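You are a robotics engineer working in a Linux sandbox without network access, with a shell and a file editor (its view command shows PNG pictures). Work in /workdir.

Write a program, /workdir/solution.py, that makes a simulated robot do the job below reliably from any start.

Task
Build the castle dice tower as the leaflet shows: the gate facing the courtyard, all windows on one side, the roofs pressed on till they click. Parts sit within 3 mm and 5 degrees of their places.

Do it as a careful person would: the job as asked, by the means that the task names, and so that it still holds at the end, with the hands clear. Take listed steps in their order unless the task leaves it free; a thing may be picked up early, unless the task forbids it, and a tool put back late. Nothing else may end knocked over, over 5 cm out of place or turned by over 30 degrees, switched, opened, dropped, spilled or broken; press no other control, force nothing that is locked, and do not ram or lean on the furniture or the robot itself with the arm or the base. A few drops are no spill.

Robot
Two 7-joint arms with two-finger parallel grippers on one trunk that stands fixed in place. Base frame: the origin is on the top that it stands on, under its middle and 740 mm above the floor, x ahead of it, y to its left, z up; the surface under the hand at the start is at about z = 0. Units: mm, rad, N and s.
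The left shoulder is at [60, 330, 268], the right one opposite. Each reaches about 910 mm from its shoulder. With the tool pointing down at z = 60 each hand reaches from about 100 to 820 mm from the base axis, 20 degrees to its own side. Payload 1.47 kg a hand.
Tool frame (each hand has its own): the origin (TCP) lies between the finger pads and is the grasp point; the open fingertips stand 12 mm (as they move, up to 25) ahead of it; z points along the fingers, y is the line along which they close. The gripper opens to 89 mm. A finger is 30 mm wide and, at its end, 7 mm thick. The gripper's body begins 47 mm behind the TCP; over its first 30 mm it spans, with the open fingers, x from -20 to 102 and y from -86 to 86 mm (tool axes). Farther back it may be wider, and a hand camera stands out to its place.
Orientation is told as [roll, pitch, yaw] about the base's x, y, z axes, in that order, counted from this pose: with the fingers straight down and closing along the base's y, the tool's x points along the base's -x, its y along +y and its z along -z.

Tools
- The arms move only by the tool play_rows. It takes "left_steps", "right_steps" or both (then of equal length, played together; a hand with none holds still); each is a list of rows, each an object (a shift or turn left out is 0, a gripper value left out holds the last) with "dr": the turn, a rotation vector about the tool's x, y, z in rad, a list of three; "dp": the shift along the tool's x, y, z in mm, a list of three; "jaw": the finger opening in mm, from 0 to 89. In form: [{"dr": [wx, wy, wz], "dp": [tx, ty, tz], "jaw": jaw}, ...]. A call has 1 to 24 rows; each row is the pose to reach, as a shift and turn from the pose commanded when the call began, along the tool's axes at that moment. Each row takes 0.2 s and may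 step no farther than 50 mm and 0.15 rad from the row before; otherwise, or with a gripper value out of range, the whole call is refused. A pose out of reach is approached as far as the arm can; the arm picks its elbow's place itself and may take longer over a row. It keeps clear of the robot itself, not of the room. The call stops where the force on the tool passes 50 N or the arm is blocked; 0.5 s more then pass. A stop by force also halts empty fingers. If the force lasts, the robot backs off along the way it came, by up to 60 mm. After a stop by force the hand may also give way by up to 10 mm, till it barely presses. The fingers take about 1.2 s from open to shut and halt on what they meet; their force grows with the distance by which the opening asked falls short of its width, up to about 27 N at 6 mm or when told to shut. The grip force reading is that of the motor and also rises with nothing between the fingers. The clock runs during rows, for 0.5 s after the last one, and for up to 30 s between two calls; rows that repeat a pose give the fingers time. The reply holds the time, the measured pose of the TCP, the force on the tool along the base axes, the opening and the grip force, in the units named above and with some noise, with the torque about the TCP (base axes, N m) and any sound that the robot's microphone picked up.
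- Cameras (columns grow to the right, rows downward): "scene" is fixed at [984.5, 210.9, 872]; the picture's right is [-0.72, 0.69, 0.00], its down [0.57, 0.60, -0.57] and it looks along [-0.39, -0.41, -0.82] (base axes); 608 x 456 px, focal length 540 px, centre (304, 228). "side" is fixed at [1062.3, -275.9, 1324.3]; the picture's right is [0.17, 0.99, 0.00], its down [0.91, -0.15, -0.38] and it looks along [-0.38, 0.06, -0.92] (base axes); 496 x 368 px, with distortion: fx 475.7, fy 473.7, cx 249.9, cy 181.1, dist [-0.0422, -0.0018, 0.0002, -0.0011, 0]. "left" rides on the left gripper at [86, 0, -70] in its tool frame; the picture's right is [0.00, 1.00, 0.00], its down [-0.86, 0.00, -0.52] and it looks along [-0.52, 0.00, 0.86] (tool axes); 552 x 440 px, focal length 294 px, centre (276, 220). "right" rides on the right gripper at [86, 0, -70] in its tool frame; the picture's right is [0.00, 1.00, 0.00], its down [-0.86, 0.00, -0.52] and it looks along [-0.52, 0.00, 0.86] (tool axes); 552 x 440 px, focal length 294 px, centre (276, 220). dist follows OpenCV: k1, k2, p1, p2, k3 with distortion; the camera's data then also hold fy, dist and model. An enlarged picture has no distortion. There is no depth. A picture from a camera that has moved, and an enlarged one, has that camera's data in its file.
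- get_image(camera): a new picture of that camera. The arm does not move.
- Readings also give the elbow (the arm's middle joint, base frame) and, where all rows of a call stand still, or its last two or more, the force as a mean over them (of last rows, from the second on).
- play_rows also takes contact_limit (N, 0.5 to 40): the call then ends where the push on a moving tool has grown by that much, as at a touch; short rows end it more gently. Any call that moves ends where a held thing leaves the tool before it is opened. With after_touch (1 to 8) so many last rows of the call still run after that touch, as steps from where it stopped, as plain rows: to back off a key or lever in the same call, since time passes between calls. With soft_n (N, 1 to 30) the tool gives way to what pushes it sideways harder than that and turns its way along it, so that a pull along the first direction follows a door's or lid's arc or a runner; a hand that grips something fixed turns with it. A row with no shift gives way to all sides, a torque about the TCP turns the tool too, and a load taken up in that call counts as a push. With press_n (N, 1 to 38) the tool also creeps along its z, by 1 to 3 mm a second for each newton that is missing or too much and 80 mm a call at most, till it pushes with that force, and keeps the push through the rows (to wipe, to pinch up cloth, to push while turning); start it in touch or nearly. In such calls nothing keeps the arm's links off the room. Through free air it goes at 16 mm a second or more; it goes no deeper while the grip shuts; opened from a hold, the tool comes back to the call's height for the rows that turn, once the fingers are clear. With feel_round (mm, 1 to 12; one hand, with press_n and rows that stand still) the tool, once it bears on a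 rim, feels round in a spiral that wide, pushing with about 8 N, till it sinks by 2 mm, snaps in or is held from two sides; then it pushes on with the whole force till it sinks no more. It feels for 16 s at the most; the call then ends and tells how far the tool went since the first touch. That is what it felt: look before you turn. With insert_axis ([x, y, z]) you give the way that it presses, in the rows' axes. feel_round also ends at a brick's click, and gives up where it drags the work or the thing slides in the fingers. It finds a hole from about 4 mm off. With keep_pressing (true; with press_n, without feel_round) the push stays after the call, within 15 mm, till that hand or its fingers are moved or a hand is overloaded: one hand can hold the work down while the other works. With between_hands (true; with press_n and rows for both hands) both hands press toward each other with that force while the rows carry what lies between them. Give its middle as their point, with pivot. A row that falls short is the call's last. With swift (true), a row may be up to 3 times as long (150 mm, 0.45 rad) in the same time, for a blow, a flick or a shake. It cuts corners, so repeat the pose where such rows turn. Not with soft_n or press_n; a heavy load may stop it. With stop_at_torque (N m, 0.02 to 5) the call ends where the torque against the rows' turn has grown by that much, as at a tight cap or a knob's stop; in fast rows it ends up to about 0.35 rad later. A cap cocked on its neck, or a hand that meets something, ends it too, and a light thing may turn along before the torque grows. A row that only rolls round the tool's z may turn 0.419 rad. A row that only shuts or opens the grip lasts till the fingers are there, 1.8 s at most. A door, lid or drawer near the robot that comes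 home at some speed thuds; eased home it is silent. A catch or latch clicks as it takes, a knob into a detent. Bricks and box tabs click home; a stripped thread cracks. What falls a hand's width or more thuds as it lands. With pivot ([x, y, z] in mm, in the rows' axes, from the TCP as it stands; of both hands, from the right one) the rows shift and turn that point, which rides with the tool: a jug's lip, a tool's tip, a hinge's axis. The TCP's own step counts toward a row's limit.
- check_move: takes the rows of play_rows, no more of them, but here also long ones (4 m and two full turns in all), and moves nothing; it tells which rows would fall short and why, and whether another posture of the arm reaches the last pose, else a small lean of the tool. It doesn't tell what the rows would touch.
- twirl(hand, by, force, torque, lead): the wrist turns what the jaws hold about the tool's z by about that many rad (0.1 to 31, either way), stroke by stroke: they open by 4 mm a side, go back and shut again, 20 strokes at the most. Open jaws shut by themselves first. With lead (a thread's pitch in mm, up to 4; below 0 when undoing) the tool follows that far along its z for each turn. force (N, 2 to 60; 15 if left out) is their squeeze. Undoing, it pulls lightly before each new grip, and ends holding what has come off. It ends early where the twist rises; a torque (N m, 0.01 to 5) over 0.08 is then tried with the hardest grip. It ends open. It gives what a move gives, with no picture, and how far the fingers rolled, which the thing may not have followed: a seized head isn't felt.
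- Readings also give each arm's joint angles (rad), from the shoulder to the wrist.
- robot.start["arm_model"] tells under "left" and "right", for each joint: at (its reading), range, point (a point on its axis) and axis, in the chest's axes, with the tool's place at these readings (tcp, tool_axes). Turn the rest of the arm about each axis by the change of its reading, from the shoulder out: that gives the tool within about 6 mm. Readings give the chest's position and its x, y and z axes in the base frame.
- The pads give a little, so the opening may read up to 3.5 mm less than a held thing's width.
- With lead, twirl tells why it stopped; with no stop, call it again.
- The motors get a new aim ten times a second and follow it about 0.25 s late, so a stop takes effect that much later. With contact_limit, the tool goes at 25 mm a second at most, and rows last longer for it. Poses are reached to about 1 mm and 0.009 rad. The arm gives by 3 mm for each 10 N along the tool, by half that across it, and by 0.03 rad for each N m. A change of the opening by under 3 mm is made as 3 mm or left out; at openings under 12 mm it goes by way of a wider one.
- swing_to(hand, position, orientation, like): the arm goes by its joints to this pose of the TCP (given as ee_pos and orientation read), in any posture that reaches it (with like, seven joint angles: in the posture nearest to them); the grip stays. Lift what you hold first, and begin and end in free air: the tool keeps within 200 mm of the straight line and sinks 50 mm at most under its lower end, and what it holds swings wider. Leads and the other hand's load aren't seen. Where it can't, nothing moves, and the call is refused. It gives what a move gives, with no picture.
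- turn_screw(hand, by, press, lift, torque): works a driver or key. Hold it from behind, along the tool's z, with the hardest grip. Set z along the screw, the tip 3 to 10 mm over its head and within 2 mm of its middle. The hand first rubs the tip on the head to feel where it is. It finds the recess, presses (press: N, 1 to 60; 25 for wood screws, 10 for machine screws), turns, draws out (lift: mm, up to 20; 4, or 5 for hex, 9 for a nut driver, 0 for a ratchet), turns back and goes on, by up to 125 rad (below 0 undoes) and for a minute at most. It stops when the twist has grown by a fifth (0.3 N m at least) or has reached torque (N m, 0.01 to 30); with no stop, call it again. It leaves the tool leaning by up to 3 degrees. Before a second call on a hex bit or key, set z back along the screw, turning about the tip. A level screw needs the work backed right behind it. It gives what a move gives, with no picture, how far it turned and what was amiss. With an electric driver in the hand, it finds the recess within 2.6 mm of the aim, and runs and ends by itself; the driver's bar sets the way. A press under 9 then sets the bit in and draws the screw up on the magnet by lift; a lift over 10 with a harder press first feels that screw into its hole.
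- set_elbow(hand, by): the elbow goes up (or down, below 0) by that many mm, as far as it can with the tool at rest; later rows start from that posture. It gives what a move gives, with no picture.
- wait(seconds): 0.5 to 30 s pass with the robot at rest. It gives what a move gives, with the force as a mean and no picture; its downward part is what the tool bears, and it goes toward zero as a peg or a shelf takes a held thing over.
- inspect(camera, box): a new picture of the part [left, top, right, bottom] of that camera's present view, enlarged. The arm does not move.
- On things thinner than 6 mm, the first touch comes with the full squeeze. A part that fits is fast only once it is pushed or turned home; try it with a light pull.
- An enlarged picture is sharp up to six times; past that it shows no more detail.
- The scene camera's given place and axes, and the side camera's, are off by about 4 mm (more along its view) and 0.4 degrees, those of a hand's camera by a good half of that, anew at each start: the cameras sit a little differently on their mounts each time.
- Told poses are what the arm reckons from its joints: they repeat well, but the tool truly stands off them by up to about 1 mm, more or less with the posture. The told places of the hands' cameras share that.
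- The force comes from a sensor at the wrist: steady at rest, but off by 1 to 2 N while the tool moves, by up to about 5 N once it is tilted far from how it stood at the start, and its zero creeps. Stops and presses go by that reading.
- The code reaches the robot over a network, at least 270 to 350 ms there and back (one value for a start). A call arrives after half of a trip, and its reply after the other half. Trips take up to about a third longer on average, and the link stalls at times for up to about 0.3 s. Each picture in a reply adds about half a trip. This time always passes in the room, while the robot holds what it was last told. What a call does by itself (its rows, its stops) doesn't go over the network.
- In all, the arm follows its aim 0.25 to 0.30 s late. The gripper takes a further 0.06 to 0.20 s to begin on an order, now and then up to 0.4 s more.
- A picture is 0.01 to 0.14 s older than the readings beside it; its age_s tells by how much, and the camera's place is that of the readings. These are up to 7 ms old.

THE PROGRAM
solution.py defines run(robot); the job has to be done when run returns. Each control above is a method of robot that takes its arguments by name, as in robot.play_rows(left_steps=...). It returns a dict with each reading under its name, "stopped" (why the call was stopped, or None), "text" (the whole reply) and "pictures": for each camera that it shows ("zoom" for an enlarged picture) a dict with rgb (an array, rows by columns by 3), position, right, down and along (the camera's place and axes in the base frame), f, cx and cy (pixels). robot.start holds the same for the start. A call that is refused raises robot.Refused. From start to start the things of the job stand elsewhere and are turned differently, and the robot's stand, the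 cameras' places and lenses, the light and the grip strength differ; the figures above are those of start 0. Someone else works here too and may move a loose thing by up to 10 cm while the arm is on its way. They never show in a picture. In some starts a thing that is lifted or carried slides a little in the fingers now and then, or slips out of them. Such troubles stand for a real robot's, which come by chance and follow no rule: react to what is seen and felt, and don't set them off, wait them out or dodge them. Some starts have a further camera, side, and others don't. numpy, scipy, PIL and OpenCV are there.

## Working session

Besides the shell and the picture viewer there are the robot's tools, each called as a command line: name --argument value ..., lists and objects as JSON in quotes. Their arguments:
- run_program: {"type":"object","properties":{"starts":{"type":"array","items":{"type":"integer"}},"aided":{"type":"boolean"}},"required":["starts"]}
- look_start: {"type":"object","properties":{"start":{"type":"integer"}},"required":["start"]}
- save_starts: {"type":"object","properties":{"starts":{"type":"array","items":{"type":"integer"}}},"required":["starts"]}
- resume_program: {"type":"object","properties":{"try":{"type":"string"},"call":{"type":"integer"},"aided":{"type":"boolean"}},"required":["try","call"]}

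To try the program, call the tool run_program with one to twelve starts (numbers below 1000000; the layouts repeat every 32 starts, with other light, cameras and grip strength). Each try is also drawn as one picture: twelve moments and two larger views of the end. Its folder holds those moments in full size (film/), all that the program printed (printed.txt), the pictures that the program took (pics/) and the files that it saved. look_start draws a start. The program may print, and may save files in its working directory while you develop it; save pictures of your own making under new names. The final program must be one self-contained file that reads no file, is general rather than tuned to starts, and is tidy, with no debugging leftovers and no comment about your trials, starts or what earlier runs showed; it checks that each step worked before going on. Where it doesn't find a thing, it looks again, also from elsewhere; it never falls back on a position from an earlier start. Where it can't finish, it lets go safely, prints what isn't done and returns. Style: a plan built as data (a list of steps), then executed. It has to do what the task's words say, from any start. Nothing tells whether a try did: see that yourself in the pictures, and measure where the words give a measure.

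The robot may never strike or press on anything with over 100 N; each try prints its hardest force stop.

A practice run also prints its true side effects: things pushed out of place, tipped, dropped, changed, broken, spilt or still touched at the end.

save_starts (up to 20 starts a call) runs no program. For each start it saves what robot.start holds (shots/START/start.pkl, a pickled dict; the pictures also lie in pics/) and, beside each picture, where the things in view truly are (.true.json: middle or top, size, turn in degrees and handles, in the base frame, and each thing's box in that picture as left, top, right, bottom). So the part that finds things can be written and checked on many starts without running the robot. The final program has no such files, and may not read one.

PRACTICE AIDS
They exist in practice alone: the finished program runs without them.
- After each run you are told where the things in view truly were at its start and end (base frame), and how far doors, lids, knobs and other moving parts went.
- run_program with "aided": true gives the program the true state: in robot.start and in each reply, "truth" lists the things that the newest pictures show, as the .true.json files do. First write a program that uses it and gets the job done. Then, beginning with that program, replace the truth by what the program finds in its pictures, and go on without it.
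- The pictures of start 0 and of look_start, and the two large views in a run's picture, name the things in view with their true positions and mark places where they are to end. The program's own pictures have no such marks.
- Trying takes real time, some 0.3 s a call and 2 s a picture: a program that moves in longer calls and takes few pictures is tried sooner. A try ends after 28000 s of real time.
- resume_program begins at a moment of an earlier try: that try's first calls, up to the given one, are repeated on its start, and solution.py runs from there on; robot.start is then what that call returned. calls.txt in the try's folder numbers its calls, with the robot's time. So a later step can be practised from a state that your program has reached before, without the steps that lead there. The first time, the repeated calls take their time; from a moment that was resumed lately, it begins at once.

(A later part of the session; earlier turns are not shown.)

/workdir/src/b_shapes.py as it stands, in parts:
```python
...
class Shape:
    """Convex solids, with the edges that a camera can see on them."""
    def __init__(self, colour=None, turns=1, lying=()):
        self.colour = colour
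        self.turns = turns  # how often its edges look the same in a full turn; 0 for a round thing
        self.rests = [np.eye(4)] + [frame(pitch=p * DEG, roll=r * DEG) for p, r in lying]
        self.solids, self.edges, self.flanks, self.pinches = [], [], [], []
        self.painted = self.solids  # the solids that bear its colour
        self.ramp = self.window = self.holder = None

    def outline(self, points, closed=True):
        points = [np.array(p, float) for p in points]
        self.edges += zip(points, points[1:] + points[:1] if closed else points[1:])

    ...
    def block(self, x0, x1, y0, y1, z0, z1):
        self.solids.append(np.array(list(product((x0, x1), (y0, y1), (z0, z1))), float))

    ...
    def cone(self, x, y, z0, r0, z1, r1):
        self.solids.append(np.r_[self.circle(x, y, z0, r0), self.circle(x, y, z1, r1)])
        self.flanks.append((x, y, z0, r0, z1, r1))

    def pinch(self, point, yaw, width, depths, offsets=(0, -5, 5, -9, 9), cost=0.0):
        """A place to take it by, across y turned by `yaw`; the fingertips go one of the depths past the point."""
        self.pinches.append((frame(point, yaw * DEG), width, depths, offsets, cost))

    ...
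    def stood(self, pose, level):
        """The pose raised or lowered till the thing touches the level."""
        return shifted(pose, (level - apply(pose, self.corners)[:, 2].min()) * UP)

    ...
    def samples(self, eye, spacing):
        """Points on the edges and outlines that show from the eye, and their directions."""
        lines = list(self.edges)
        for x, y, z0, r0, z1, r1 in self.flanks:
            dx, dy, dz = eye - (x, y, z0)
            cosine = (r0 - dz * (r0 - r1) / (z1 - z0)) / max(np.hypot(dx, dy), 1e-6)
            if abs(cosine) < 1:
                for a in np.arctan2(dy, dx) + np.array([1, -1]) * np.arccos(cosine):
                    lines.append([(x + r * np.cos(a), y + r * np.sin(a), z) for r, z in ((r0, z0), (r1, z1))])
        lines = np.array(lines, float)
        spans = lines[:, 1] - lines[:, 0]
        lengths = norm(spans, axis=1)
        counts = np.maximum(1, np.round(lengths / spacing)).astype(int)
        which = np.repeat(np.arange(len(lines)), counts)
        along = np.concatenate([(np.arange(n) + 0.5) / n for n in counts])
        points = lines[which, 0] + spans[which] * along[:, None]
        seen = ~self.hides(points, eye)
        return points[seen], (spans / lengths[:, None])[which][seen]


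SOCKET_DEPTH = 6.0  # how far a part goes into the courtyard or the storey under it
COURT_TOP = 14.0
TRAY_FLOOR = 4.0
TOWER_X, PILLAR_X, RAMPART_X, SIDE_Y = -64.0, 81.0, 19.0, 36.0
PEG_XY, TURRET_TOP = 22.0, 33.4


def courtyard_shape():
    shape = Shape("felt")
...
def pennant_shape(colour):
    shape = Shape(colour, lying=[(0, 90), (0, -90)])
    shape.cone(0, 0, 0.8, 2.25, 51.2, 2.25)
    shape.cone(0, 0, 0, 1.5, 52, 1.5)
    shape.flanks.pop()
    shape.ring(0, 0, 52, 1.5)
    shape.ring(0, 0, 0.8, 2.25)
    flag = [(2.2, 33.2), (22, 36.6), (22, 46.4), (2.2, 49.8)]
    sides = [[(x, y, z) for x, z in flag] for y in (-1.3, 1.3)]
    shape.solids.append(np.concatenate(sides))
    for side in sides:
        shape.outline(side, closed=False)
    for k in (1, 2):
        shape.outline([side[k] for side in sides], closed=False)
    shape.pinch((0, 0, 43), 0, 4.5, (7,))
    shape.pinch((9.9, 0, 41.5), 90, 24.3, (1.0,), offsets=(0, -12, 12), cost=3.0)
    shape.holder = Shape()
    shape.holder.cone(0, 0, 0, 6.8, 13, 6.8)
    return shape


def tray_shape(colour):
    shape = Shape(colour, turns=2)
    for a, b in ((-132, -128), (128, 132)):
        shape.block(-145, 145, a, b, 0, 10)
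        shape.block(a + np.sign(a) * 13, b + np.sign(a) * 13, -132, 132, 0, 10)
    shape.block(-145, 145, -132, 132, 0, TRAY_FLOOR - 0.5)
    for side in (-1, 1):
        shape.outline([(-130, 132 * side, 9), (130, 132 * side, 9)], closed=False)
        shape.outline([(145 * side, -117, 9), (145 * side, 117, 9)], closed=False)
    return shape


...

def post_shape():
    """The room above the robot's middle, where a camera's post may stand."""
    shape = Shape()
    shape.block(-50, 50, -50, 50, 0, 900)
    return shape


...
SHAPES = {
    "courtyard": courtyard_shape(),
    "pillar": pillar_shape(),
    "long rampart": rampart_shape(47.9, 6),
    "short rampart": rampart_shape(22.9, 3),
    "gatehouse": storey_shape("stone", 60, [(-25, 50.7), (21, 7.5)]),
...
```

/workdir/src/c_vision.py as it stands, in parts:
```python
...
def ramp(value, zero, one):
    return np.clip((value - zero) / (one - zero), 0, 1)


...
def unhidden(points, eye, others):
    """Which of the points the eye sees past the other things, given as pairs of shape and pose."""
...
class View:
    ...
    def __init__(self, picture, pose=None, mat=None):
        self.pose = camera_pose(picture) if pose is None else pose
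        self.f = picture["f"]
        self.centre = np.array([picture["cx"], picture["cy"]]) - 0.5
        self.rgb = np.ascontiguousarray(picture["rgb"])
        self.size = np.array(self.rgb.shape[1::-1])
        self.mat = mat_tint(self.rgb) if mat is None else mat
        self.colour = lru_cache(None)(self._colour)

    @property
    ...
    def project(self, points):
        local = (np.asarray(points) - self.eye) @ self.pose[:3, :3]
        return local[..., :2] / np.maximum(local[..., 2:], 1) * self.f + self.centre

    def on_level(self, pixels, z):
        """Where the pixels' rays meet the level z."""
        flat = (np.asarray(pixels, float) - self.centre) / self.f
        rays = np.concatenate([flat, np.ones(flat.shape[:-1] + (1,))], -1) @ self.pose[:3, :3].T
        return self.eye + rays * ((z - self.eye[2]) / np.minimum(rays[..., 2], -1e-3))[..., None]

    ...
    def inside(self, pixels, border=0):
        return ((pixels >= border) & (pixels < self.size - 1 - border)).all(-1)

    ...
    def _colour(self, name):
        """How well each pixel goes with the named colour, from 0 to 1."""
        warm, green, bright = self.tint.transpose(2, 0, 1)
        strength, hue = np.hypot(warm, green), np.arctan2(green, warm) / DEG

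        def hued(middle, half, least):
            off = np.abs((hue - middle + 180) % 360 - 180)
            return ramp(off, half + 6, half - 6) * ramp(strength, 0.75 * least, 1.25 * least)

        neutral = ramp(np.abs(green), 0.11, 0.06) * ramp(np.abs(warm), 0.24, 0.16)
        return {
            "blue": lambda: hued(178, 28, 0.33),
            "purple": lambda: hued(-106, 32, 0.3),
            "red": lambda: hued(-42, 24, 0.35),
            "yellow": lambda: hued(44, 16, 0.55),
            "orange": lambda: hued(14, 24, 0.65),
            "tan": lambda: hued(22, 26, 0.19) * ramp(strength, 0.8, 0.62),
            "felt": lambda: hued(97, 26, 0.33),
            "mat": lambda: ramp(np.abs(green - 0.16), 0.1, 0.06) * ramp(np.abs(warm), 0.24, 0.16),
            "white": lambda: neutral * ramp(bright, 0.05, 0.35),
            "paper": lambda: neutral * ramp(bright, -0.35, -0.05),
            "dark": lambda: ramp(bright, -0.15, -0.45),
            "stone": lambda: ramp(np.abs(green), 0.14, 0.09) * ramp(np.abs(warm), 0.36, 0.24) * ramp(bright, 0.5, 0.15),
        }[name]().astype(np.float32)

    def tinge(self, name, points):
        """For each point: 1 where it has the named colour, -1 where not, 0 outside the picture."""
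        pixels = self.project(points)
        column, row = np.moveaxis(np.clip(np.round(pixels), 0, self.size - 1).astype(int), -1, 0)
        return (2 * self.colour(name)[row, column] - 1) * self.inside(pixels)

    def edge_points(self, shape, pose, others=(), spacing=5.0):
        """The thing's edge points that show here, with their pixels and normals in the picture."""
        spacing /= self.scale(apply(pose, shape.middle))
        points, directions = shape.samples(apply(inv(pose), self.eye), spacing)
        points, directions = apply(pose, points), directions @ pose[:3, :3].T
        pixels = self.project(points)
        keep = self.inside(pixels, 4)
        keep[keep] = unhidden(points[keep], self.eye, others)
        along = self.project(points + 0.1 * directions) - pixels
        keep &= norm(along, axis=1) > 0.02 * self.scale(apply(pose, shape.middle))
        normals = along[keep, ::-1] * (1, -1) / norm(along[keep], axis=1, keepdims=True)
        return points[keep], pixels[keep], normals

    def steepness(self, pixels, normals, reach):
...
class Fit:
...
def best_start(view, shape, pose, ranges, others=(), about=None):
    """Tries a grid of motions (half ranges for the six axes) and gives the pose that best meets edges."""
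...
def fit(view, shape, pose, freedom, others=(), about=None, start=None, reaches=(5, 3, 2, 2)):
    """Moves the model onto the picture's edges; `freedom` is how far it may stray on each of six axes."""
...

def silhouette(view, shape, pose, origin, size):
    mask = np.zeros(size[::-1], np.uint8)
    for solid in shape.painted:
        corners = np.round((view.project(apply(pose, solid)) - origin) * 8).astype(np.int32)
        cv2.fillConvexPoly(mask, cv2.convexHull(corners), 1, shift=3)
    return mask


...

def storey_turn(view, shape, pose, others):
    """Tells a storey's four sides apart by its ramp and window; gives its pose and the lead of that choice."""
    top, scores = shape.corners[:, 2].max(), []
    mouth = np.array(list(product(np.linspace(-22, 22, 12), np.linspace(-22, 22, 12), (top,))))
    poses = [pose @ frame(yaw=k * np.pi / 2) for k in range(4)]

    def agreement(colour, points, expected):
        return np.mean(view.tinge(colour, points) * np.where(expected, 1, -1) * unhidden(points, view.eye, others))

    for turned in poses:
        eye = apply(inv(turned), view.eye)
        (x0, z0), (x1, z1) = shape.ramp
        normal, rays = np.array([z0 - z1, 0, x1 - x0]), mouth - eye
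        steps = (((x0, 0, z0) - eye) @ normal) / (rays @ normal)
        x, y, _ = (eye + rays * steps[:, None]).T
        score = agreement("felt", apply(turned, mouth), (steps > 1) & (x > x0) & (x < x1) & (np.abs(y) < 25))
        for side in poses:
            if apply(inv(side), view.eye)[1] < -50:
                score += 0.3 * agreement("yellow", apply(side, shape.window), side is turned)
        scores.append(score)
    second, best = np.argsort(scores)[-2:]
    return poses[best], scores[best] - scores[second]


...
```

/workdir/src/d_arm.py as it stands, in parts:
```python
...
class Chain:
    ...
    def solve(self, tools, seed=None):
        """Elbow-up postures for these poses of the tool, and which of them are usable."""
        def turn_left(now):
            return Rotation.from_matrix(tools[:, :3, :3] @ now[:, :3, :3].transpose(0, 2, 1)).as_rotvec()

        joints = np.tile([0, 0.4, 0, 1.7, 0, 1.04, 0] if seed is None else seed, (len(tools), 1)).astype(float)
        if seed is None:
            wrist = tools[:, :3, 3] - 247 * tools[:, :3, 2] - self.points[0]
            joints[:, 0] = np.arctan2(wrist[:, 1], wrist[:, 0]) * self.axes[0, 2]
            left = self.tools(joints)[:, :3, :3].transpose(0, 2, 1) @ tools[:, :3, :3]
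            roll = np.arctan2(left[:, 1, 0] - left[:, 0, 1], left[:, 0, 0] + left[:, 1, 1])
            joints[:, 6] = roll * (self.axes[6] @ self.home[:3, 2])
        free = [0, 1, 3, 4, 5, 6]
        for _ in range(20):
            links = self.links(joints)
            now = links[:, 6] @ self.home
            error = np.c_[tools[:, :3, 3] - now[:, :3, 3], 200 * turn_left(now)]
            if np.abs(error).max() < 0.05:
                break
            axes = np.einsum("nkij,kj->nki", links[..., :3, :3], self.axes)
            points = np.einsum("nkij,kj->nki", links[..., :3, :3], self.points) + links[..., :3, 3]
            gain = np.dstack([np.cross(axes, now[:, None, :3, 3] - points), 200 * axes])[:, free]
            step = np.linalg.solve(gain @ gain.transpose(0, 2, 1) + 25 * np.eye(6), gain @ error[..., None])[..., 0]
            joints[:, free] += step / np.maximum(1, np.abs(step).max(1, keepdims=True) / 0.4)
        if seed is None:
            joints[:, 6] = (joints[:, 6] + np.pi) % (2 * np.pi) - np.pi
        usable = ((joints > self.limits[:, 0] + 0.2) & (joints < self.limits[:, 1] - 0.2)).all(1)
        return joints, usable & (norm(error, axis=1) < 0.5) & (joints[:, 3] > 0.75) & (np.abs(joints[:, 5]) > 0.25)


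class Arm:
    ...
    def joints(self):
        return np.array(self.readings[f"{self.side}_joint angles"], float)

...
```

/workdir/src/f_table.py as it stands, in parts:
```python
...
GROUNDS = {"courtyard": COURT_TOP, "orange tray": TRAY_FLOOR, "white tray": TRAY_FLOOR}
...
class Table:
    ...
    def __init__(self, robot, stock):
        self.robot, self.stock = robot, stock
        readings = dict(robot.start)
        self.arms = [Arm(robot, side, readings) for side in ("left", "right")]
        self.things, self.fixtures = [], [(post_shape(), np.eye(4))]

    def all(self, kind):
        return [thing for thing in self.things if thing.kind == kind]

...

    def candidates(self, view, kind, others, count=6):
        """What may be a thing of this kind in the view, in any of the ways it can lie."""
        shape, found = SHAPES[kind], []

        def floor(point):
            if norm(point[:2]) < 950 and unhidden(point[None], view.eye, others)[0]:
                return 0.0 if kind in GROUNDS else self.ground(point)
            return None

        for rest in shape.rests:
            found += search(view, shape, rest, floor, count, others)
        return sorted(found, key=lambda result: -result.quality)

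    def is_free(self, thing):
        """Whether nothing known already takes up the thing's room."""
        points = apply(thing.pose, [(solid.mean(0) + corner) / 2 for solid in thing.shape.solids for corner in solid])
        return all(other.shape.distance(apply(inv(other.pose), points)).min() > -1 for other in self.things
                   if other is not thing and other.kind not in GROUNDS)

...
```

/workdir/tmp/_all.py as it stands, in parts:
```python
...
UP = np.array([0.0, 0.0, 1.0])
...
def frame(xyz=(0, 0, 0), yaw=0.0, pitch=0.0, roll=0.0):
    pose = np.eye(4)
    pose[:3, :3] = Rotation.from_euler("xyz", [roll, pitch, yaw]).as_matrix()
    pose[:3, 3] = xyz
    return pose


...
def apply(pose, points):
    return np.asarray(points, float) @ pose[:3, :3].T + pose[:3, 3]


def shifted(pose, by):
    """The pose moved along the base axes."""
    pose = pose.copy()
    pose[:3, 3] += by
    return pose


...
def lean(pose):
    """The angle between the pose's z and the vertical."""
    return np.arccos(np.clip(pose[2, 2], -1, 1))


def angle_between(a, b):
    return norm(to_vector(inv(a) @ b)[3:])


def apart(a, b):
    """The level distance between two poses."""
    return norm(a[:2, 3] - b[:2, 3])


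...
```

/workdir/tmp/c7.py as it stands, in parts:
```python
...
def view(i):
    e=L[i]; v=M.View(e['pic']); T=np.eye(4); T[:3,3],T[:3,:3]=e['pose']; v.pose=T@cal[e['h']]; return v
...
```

```bash
cd /workdir && python3 - <<'EOF'
p='/workdir/src/c_vision.py'; s=open(p).read()
a=s.index('def silhouette('); b=s.index('def storey_turn(')
s=s[:a]+'''def colour_share(view, shape, pose):
    """How much of the thing's picture has its colour."""
    mask = np.zeros(view.size[::-1], np.uint8)
    for solid in shape.painted:
        corners = np.clip(view.project(apply(pose, solid)), -1e4, 1e4)
        cv2.fillConvexPoly(mask, cv2.convexHull(np.round(8 * corners).astype(np.int32)), 1, shift=3)
    return float(view.colour(shape.colour)[mask > 0].sum() / max(mask.sum(), 1))


def lock_on(view, shape, pose, play, others):
    """Fits a thing that lies within `play` mm of the pose, and weighs in its colour."""
    turn = min(0.3, 1.5 * play / shape.radius) * (bool(shape.turns) or lean(pose) > 0.1)
    for part in (1.0, 0.4):
        pose = best_start(view, shape, pose, np.array([play, play, 0, 0, 0, turn]) * part, others)
    result = fit(view, shape, pose, (5, 5, 1, shape.wobble, shape.wobble, 0.1), others, reaches=(3, 2, 2))
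    shown = view.inside(view.project(apply(result.pose, shape.corners)), -0.05 * view.size).mean()
    return Fit(result.pose, result.quality * np.sqrt(ramp(colour_share(view, shape, result.pose), 0, 0.35) * ramp(shown, 0, 0.8)))


def search(view, shape, rest, ground, others, count):
    """Finds things of this shape that lie as `rest` does, at any place and heading; best first.

    `ground` gives the level that things stand on at a point.
    """
    rest = shape.stood(shifted(rest, -apply(rest, shape.middle)), 0)
    height = apply(rest, shape.middle)[2]
    step = np.clip(shape.radius / 14, 2, 8)
    turns = shape.turns if abs(rest[2, 2]) > 0.99 else 1
    spread = norm(apply(rest, shape.corners)[:, :2], axis=1).max()
    yaws = np.linspace(0, 2 * np.pi / max(turns, 1), int(np.pi * spread / step / turns) + 1 if turns else 1, False)
    poses = [frame(yaw=yaw) @ rest for yaw in yaws]
    scale = view.scale(view.on_level(view.size / 2, height))
    density = cv2.blur(view.colour(shape.colour), (int(1.2 * shape.radius * scale) + 1,) * 2)
    edges = view.edge_map(int(step * scale) | 1)
    corners = view.on_level(list(product(*zip((0, 0), view.size))), height)[:, :2]
    low, high = np.maximum(corners.min(0), (0, -900)), np.minimum(corners.max(0), 900)
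    offsets = step * np.array(list(product(np.arange(-9.5, 10), np.arange(-9.5, 10), (0,))))
    hits = []
    for x, y in product(*[np.arange(a + 10 * step, b + 10 * step, 20 * step) for a, b in zip(low, high)]):
        tile = np.array([x, y, ground(np.array([x, y, 0]))])
        middles = tile + offsets + height * UP
        presence = ramp(view.lookup(density, view.project(middles)), 0.03, 0.15)
        keep = presence > 0
        keep[keep] = unhidden(middles[keep], view.eye, others)
        if not keep.any():
            continue
        for pose in poses:
            pose = shifted(pose, tile)
            points, directions = (rows @ pose[:3, :3].T for rows in shape.sketch(apply(inv(pose), view.eye)))
            points += pose[:3, 3]
            along = view.project(points + 0.1 * directions) - view.project(points)
            bins = np.round(np.arctan2(along[:, 0], -along[:, 1]) * 8 / np.pi).astype(int) % 8
            scores = view.lookup(edges, view.project(points + offsets[keep, None]), bins).mean(1) * presence[keep]
            hits.append((scores.max(), shifted(pose, offsets[keep][scores.argmax()])))
    picked = []
    for score, pose in sorted(hits, key=lambda hit: -hit[0]):
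        if len(picked) == count or score < 0.25:
            break
        if all(apart(pose, other) > 3 * step or angle_between(pose, other) > 7 * step / spread for other in picked):
            picked.append(pose)
    found = []
    for pose in picked:
        middle = apply(pose, shape.middle)
        pose = shifted(pose, view.on_level(view.project(middle), ground(middle) + height) - middle)
        found.append(lock_on(view, shape, pose, 1.5 * step, others))
    return sorted(found, key=lambda result: -result.quality)


'''+s[b:]
a=s.index('        neutral = ramp('); b=s.index('    def edge_points(')
s=s[:a]+'''        neutral = ramp(np.abs(green), 0.11, 0.06) * ramp(np.abs(warm), 0.24, 0.16)
        return {
            "blue": lambda: hued(-172, 26, 0.25),
            "purple": lambda: hued(-100, 32, 0.3),
            "red": lambda: hued(-41, 18, 0.25),
            "yellow": lambda: hued(37, 16, 0.33),
            "orange": lambda: hued(14, 24, 0.65),
            "tan": lambda: hued(20, 20, 0.11) * ramp(strength, 0.6, 0.45),
            "felt": lambda: hued(97, 26, 0.33),
            "mat": lambda: ramp(np.abs(green - 0.16), 0.1, 0.06) * ramp(np.abs(warm), 0.24, 0.16),
            "white": lambda: neutral * ramp(bright, -0.1, 0.2),
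            "paper": lambda: neutral * ramp(bright, -0.35, -0.05),
            "dark": lambda: ramp(bright, -0.15, -0.45),
            "stone": lambda: ramp(np.abs(green + 0.07), 0.17, 0.12) * ramp(np.abs(warm - 0.17), 0.38, 0.28),
        }[name]().astype(np.float32)

    def _edge_map(self, width):
        """For each pixel and eight directions across: how clearly an edge runs within that many pixels."""
        tone = cv2.GaussianBlur(self.tone, (0, 0), 0.25 * width) * np.float32(np.hypot(1, 0.2 * width) / 8)
        dx, dy = cv2.Sobel(tone, -1, 1, 0), cv2.Sobel(tone, -1, 0, 1)
        slopes = np.dstack([norm(dx * np.cos(a) + dy * np.sin(a), axis=2) for a in np.arange(8) * np.pi / 8])
        slopes = np.maximum(slopes - np.roll(slopes, 4, axis=2), 0)
        return cv2.dilate((slopes / (slopes + 0.25)).astype(np.float32), np.ones((width, width)))

    def lookup(self, table, pixels, *layer):
        """The table's values at the pixels; 0 outside the picture."""
        column, row = np.moveaxis(np.clip(pixels + 0.5, 0, self.size - 1).astype(int), -1, 0)
        return table[(row, column, *layer)] * self.inside(pixels)

    def tinge(self, name, points):
        """For each point: 1 where it has the named colour, -1 where not, 0 outside the picture."""
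        pixels = self.project(points)
        return 2 * self.lookup(self.colour(name), pixels) - self.inside(pixels)

'''+s[b:]
s=s.replace('''        self.colour = lru_cache(None)(self._colour)
''','''        self.colour, self.edge_map = lru_cache(None)(self._colour), lru_cache(None)(self._edge_map)
''')
open(p,'w').write(s)

p='/workdir/src/b_shapes.py'; s=open(p).read()
s=s.replace('''        return points[seen], (spans / lengths[:, None])[which][seen]
''','''        return points[seen], (spans / lengths[:, None])[which][seen]

    def sketch(self, eye):
        """Some sixty samples as they show from about the eye's direction."""
        direction = tuple(np.round(6 * (eye - self.middle) / norm(eye - self.middle)))
        if direction not in self.sketches:
            points, directions = self.samples(self.middle + 60 * np.array(direction), self.radius / 10)
            some = np.linspace(0, len(points) - 1, min(60, len(points))).astype(int)
            self.sketches[direction] = points[some], directions[some]
        return self.sketches[direction]
''')
s=s.replace('''        self.ramp = self.window = self.holder = None
''','''        self.ramp = self.window = self.holder = None
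        self.wobble = 0.004  # how far it may lean where it stands
        self.sketches = {}
''')
s=s.replace('''    shape.pinch((0, 0, 43), 0''','''    shape.wobble = 0.03
    shape.pinch((0, 0, 43), 0''')
s=s.replace('''        shape.outline([(-130, 132 * side, 9), (130, 132 * side, 9)], closed=False)
        shape.outline([(145 * side, -117, 9), (145 * side, 117, 9)], closed=False)''','''        shape.outline([(-130, 131 * side, 10), (130, 131 * side, 10)], closed=False)
        shape.outline([(144 * side, -117, 10), (144 * side, 117, 10)], closed=False)''')
s=s.replace('''def post_shape():
    """The room above the robot's middle, where a camera's post may stand."""
    shape = Shape()
    shape.block(-50, 50, -50, 50, 0, 900)
''','''def stand_shape():
    """The feet of the arms, and the room between them where a camera's post may stand."""
    shape = Shape()
    shape.block(-300, 70, -60, 60, 0, 900)
    for y in (-330, 330):
        shape.cone(60, y, 0, 70, 190, 70)
''')
open(p,'w').write(s)

p='/workdir/src/f_table.py'; s=open(p).read()
s=s.replace("post_shape()","stand_shape()")
a=s.index('    def candidates('); b=s.index('    def is_free(')
s=s[:a]+'''    def candidates(self, view, kind, others, count=6):
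        """What may be a thing of this kind in the view, in any of the ways it can lie."""
        shape = SHAPES[kind]
        ground = (lambda point: 0.0) if kind in GROUNDS else self.ground
        found = [result for rest in shape.rests for result in search(view, shape, rest, ground, others, count)]
        return sorted(found, key=lambda result: -result.quality)

'''+s[b:]
open(p,'w').write(s)
p='/workdir/src/d_arm.py'; s=open(p).read()
s=s.replace("(joints[:, 3] > 0.75) & (np.abs(joints[:, 5]) > 0.25)","(np.abs(joints[:, 3] - 1.8) < 1.05) & (np.abs(joints[:, 5]) > 0.25)")
open(p,'w').write(s)
EOF
export OMP_NUM_THREADS=1 OPENBLAS_NUM_THREADS=1; time python3 tmp/v1.py runs/012_start{1,3,9,14,25}
```

```text
1 courtyard [(np.float64(1.0), array([461.7, -42.7]), np.float64(70.8)), (np.float64(0.62), array([476.3,  -0.7]), np.float64(-109.2)), (np.float64(0.45), array([456.4, -58.2]), np.float64(-109.2))] [463.4 -47.1]
    truth [([461.0, -43.0, 7.0], 71.0)]
1 orange tray [(np.float64(0.97), array([ 675.1, -248. ]), np.float64(40.8)), (np.float64(0.58), array([ 679.3, -266.2]), np.float64(130.7)), (np.float64(0.54), array([ 635.8, -281.8]), np.float64(40.7))] [ 673.8 -252.1]
    gatehouse 3.2s 0.98[ 0.5 -0.6 -0.6] turn -1 lead 0.17 (alt 0.67) | false 0.88 0.83
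    beige storey 1.7s 0.96[ 0.5 -0.1 -0.5] turn -0 lead 0.94 (alt 0.92) | false 0.43 0.42
    purple storey 0.8s 0.94[ 0.4 -0.3 -0.1] turn -0 lead 0.83 (alt 0.63) | false 0.55 0.39
    crown 4.7s 0.88[ 0.7 -0.4 -0.6] (alt 0.65) | false 0.54 0.49
    short rampart 3.2s | false 0.69 0.69
    pillar 6.8s | false 0.65 0.58
    red pennant 3.3s | false 0.41 0.38
1 white tray [(np.float64(0.76), array([253.1, 178.7]), np.float64(40.3)), (np.float64(0.36), array([257.9, 160.7]), np.float64(127.9)), (np.float64(0.27), array([250.1, 183.5]), np.float64(36.2))] [249.2 175.2]
    gatehouse 4.6s | false 0.62 0.55
    beige storey 1.8s | false 0.41 0.39
    crown 6.6s | false 0.48 0.48
    long rampart 2.0s 0.89[-0.5 -0.1 -0.7] 0.91[-0.1 -0.7 -0.3] | false 0.77 0.46
    short rampart 3.1s 0.80[-0.7 -1.3 -0. ] | false 0.86 0.86
    pillar 7.5s 0.96[ 0.1  0.2 -0.3] (alt 0.52) 0.89[-0.4 -0.1 -0.3] (alt 0.50) | false 0.54 0.48
    roof 0.5s 0.99[-0.5 -0.2 -0.4] 0.95[ 0.2 -0.3 -0.3] (alt 0.35) 0.84[-0.2 -0.8 -0.3] (alt 0.44) 0.83[ 0.2 -0.8 -0.3] (alt 0.52) | false 0.57 0.46
    red pennant 0.7s 0.90[ 0.2 -0.1 -0.1] (alt 0.34) | false 0.58 0.55
    yellow pennant 0.6s 0.87[-0.1 -0.5 -0.1] | false 0.58 0.52
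3 courtyard [(np.float64(1.0), array([ 520.3, -181.4]), np.float64(-140.1)), (np.float64(0.63), array([ 486.2, -210. ]), np.float64(39.9)), (np.float64(0.54), array([ 473.5, -220.5]), np.float64(39.9))] [ 520.3 -186.4]
    truth [([520.0, -181.0, 7.0], -140.0)]
3 orange tray [(np.float64(0.96), array([ 547.8, -486.9]), np.float64(178.1)), (np.float64(0.96), array([ 547.9, -486.9]), np.float64(-1.9)), (np.float64(0.79), array([ 535.5, -502.6]), np.float64(88.1))] [ 541.4 -485.1]
    gatehouse 1.9s 0.98[-0.1 -0.3 -0.8] turn -0 lead 0.46 (alt 0.80) | false 0.82 0.82
    beige storey 1.1s 0.93[-1.1 -0.1 -0.8] turn 0 lead 0.80 (alt 0.75) | false 0.49 0.48
    purple storey 0.6s 0.93[-0.  -0.4  0. ] turn -0 lead 0.81 (alt 0.57) | false 0.54 0.53
    crown 2.5s 0.92[-1.  -0.1 -0.8] (alt 0.58) | false 0.53 0.45
    long rampart 1.0s | false 0.53 0.42
    short rampart 3.0s | false 0.71 0.68
    pillar 4.5s | false 0.57 0.52
    red pennant 1.4s | false 0.57 0.53
3 white tray [(np.float64(0.93), array([549.6,  96.9]), np.float64(-1.7)), (np.float64(0.91), array([551.4,  96.9]), np.float64(178.3)), (np.float64(0.57), array([505.3,  98.3]), np.float64(178.3))] [546.2  87.5]
    gatehouse 2.9s | false 0.54 0.50
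    beige storey 0.8s | false 0.50 0.47
    crown 3.7s | false 0.46 0.45
    long rampart 0.8s 0.87[-1.   0.8  0. ] 0.97[-0.5  0.4 -0.2] | false 0.44 0.43
    short rampart 1.5s 0.90[-0.3  0.1 -0.1] | false 0.92 0.91
    pillar 6.4s 0.91[-0.6  1.3 -0.2] (alt 0.58) 0.97[-0.   1.  -0.2] (alt 0.54) | false 0.59 0.58
    roof 0.5s 0.81[-0.8  1.3 -0.3] (alt 0.47) 0.84[-0.2  1.1 -0.3] (alt 0.41) 0.80[-0.2 -0.3 -0.2] (alt 0.56) 0.87[-1.1  0.7 -0.3] (alt 0.45) | false 0.47 0.45
    red pennant 0.7s 0.88[-0.   0.6 -0.1] | false 0.71 0.64
    yellow pennant 0.7s 0.80[-0.4  1.1 -0.1] | false 0.66 0.65
9 courtyard [(np.float64(0.99), array([ 515.5, -172.9]), np.float64(-164.5)), (np.float64(0.66), array([ 472.7, -184.8]), np.float64(15.5)), (np.float64(0.55), array([ 515.6, -172.9]), np.float64(15.5))] [ 521.  -174.3]
    truth [([516.0, -173.0, 7.0], -164.0)]
9 orange tray [(np.float64(0.96), array([ 552.5, -503.2]), np.float64(3.2)), (np.float64(0.88), array([ 556.2, -502.9]), np.float64(-176.8)), (np.float64(0.86), array([ 576.8, -501.9]), np.float64(3.2))] [ 556.2 -506.2]
    gatehouse 2.0s 0.96[ 0.2  1.  -0.5] turn 0 lead 0.61 (alt 0.67) | false 0.77 0.70
    beige storey 1.4s 0.92[-0.1  0.9  0.1] turn 0 lead 0.80 (alt 0.74) | false 0.54 0.50
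    purple storey 0.6s 0.78[0.4 0.5 0.4] turn 0 lead 0.83 (alt 0.73) | false 0.42 0.41
    crown 2.9s 0.85[-1.   1.1 -0.3] (alt 0.62) | false 0.49 0.43
    long rampart 1.4s | false 0.51 0.43
    short rampart 3.2s | false 0.74 0.61
    pillar 4.8s | false 0.54 0.51
    red pennant 1.8s | false 0.63 0.51
    yellow pennant 6.2s | false 0.42 0.39
9 white tray [(np.float64(0.97), array([549.7, 100.8]), np.float64(3.0)), (np.float64(0.88), array([553., 101.]), np.float64(-177.1)), (np.float64(0.6), array([549.5,  86.8]), np.float64(92.9))] [552.1 107.2]
    gatehouse 3.1s | false 0.53 0.52
    beige storey 0.9s | false 0.51 0.39
    long rampart 0.9s MISSED 0.88[-0.7 -0.3  0. ] | false 0.61 0.57
    short rampart 1.3s 0.86[ 0.1 -0.   0. ] | false 0.88 0.74
    pillar 6.2s 0.89[-1.1  0.1 -0.4] (alt 0.54) 0.97[-0.9 -0.  -0.3] (alt 0.62) | false 0.57 0.53
    roof 0.5s 0.79[-0.5 -0.4 -0.3] (alt 0.45) 0.83[-0.2  0.5 -0.3] (alt 0.40) 0.84[-0.1  0.2 -0.3] (alt 0.67) 0.79[-0.9  0.3 -0.3] (alt 0.43) | false 0.51 0.47
    red pennant 0.7s 0.86[-0.5  0.7 -0.1] (alt 0.24) | false 0.66 0.51
    yellow pennant 0.7s 0.78[ 0.  -0.1  0. ] | false 0.63 0.56
14 courtyard [(np.float64(1.0), array([444.7, -90. ]), np.float64(50.9)), (np.float64(0.66), array([472.7, -55.6]), np.float64(-129.1)), (np.float64(0.55), array([444.9, -90. ]), np.float64(-129.1))] [438.8 -85.4]
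    truth [([444.0, -89.0, 7.0], 51.0)]
14 orange tray [(np.float64(0.86), array([ 651.7, -223.7]), np.float64(45.2)), (np.float64(0.61), array([ 653.2, -242.2]), np.float64(135.1)), (np.float64(0.5), array([ 614.2, -191.6]), np.float64(45.2))] [ 640.3 -221.3]
    gatehouse 3.2s 0.97[ 0.6 -0.9 -0.7] turn -270 lead 0.08 (alt 0.71) | false 0.77 0.41
    beige storey 2.0s 0.94[ 0.1 -1.  -0.7] turn 0 lead 0.82 (alt 0.81) | false 0.33 0.29
    purple storey 0.6s 0.88[ 0.1 -1.7 -0.2] turn 0 lead 0.83 (alt 0.62) | false 0.45 0.35
    crown 3.9s 0.92[-0.4 -1.5 -0.8] (alt 0.71) | false 0.48 0.45
    long rampart 1.4s | false 0.44 0.42
    short rampart 3.1s | false 0.56 0.54
    pillar 5.9s | false 0.63 0.53
    red pennant 1.7s | false 0.60 0.54
14 white tray [(np.float64(0.97), array([255.1, 174.8]), np.float64(45.2)), (np.float64(0.52), array([273.7, 172.9]), np.float64(135.1)), (np.float64(0.25), array([220.1, 225.6]), np.float64(135.3))] [244.6 183.4]
    gatehouse 2.7s | false 0.45 0.42
    crown 4.0s | false 0.42 0.40
    long rampart 1.3s 0.73[-1.3  0.3 -0.5] MISSED | false 0.72 0.47
    short rampart 2.1s 0.76[-1.2 -0.6 -0.1] | false 0.63 0.61
    pillar 7.1s 0.86[-0.3  0.  -0.3] (alt 0.48) 0.79[-0.  -0.5 -0.2] (alt 0.46) | false 0.51 0.51
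    roof 0.4s 0.96[-0.9 -0.5 -0.5] 0.79[-0.4 -0.1 -0.4] (alt 0.48) 0.78[-0.5 -0.5 -0.3] (alt 0.61) 0.65[-0.5 -0.5 -0.3] (alt 0.43) | false 0.47 0.44
    red pennant 0.6s 0.81[ 0.1 -0.4 -0.1] (alt 0.36) | false 0.58 0.52
    yellow pennant 0.6s 0.74[-0.7 -0.1 -0.1] | false 0.64 0.47
25 courtyard [(np.float64(0.99), array([471.7,   6.4]), np.float64(5.2)), (np.float64(0.62), array([515.9,  10.4]), np.float64(-174.8)), (np.float64(0.57), array([471.8,   6.4]), np.float64(-174.8))] [476.7   9.3]
    truth [([472.0, 5.0, 7.0], 5.0)]
25 orange tray [(np.float64(0.85), array([ 671.5, -237.9]), np.float64(43.9)), (np.float64(0.58), array([ 672.3, -256.3]), np.float64(133.9)), (np.float64(0.36), array([ 599.6, -168.4]), np.float64(43.9))] [ 667.6 -236.8]
    gatehouse 2.6s 0.99[-0.3  0.7 -0.6] turn 0 lead 0.34 (alt 0.77) | false 0.79 0.75
    beige storey 1.2s 0.93[-0.4  1.8 -0.5] turn -0 lead 0.88 (alt 0.80) | false 0.43 0.13
    purple storey 0.6s 0.86[-0.4  1.7  0.3] turn -0 lead 0.80 (alt 0.62) | false 0.54 0.51
    crown 3.7s 0.90[ 0.3  1.7 -0.9] (alt 0.66) | false 0.48 0.44
    long rampart 1.3s | false 0.64 0.32
    short rampart 3.4s | false 0.75 0.66
    pillar 5.7s | false 0.65 0.50
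    red pennant 1.5s | false 0.52 0.50
25 white tray [(np.float64(0.85), array([255.9, 185.7]), np.float64(42.4)), (np.float64(0.3), array([223.2, 220.9]), np.float64(44.0)), (np.float64(0.29), array([230.3, 229.6]), np.float64(132.5))] [255.7 187.5]
    gatehouse 3.1s | false 0.55 0.49
    beige storey 1.3s | false 0.47 0.44
    crown 5.8s | false 0.49 0.42
    long rampart 1.7s 0.82[-1.   0.8  0.3] MISSED | false 0.81 0.59
    short rampart 3.1s 0.77[-0.9  0.1 -0. ] | false 0.75 0.70
    pillar 9.5s 0.87[-0.2  1.5 -0.1] (alt 0.39) 0.86[-0.3  0.6 -0.2] (alt 0.45) | false 0.51 0.50
    roof 0.6s 0.93[-0.9  0.8 -0.5] 0.88[-0.2  0.9 -0.3] (alt 0.45) 0.82[-1.   1.1 -0.3] 0.79[-0.1  0.8 -0.3] (alt 0.43) | false 0.49 0.44
    red pennant 0.7s 0.89[-0.1  0.8 -0.1] (alt 0.39) | false 0.61 0.60
    yellow pennant 0.7s 0.81[-0.6  0.9 -0. ] | false 0.62 0.57
real	4m14.979s
user	4m14.347s
sys	0m0.513s
```

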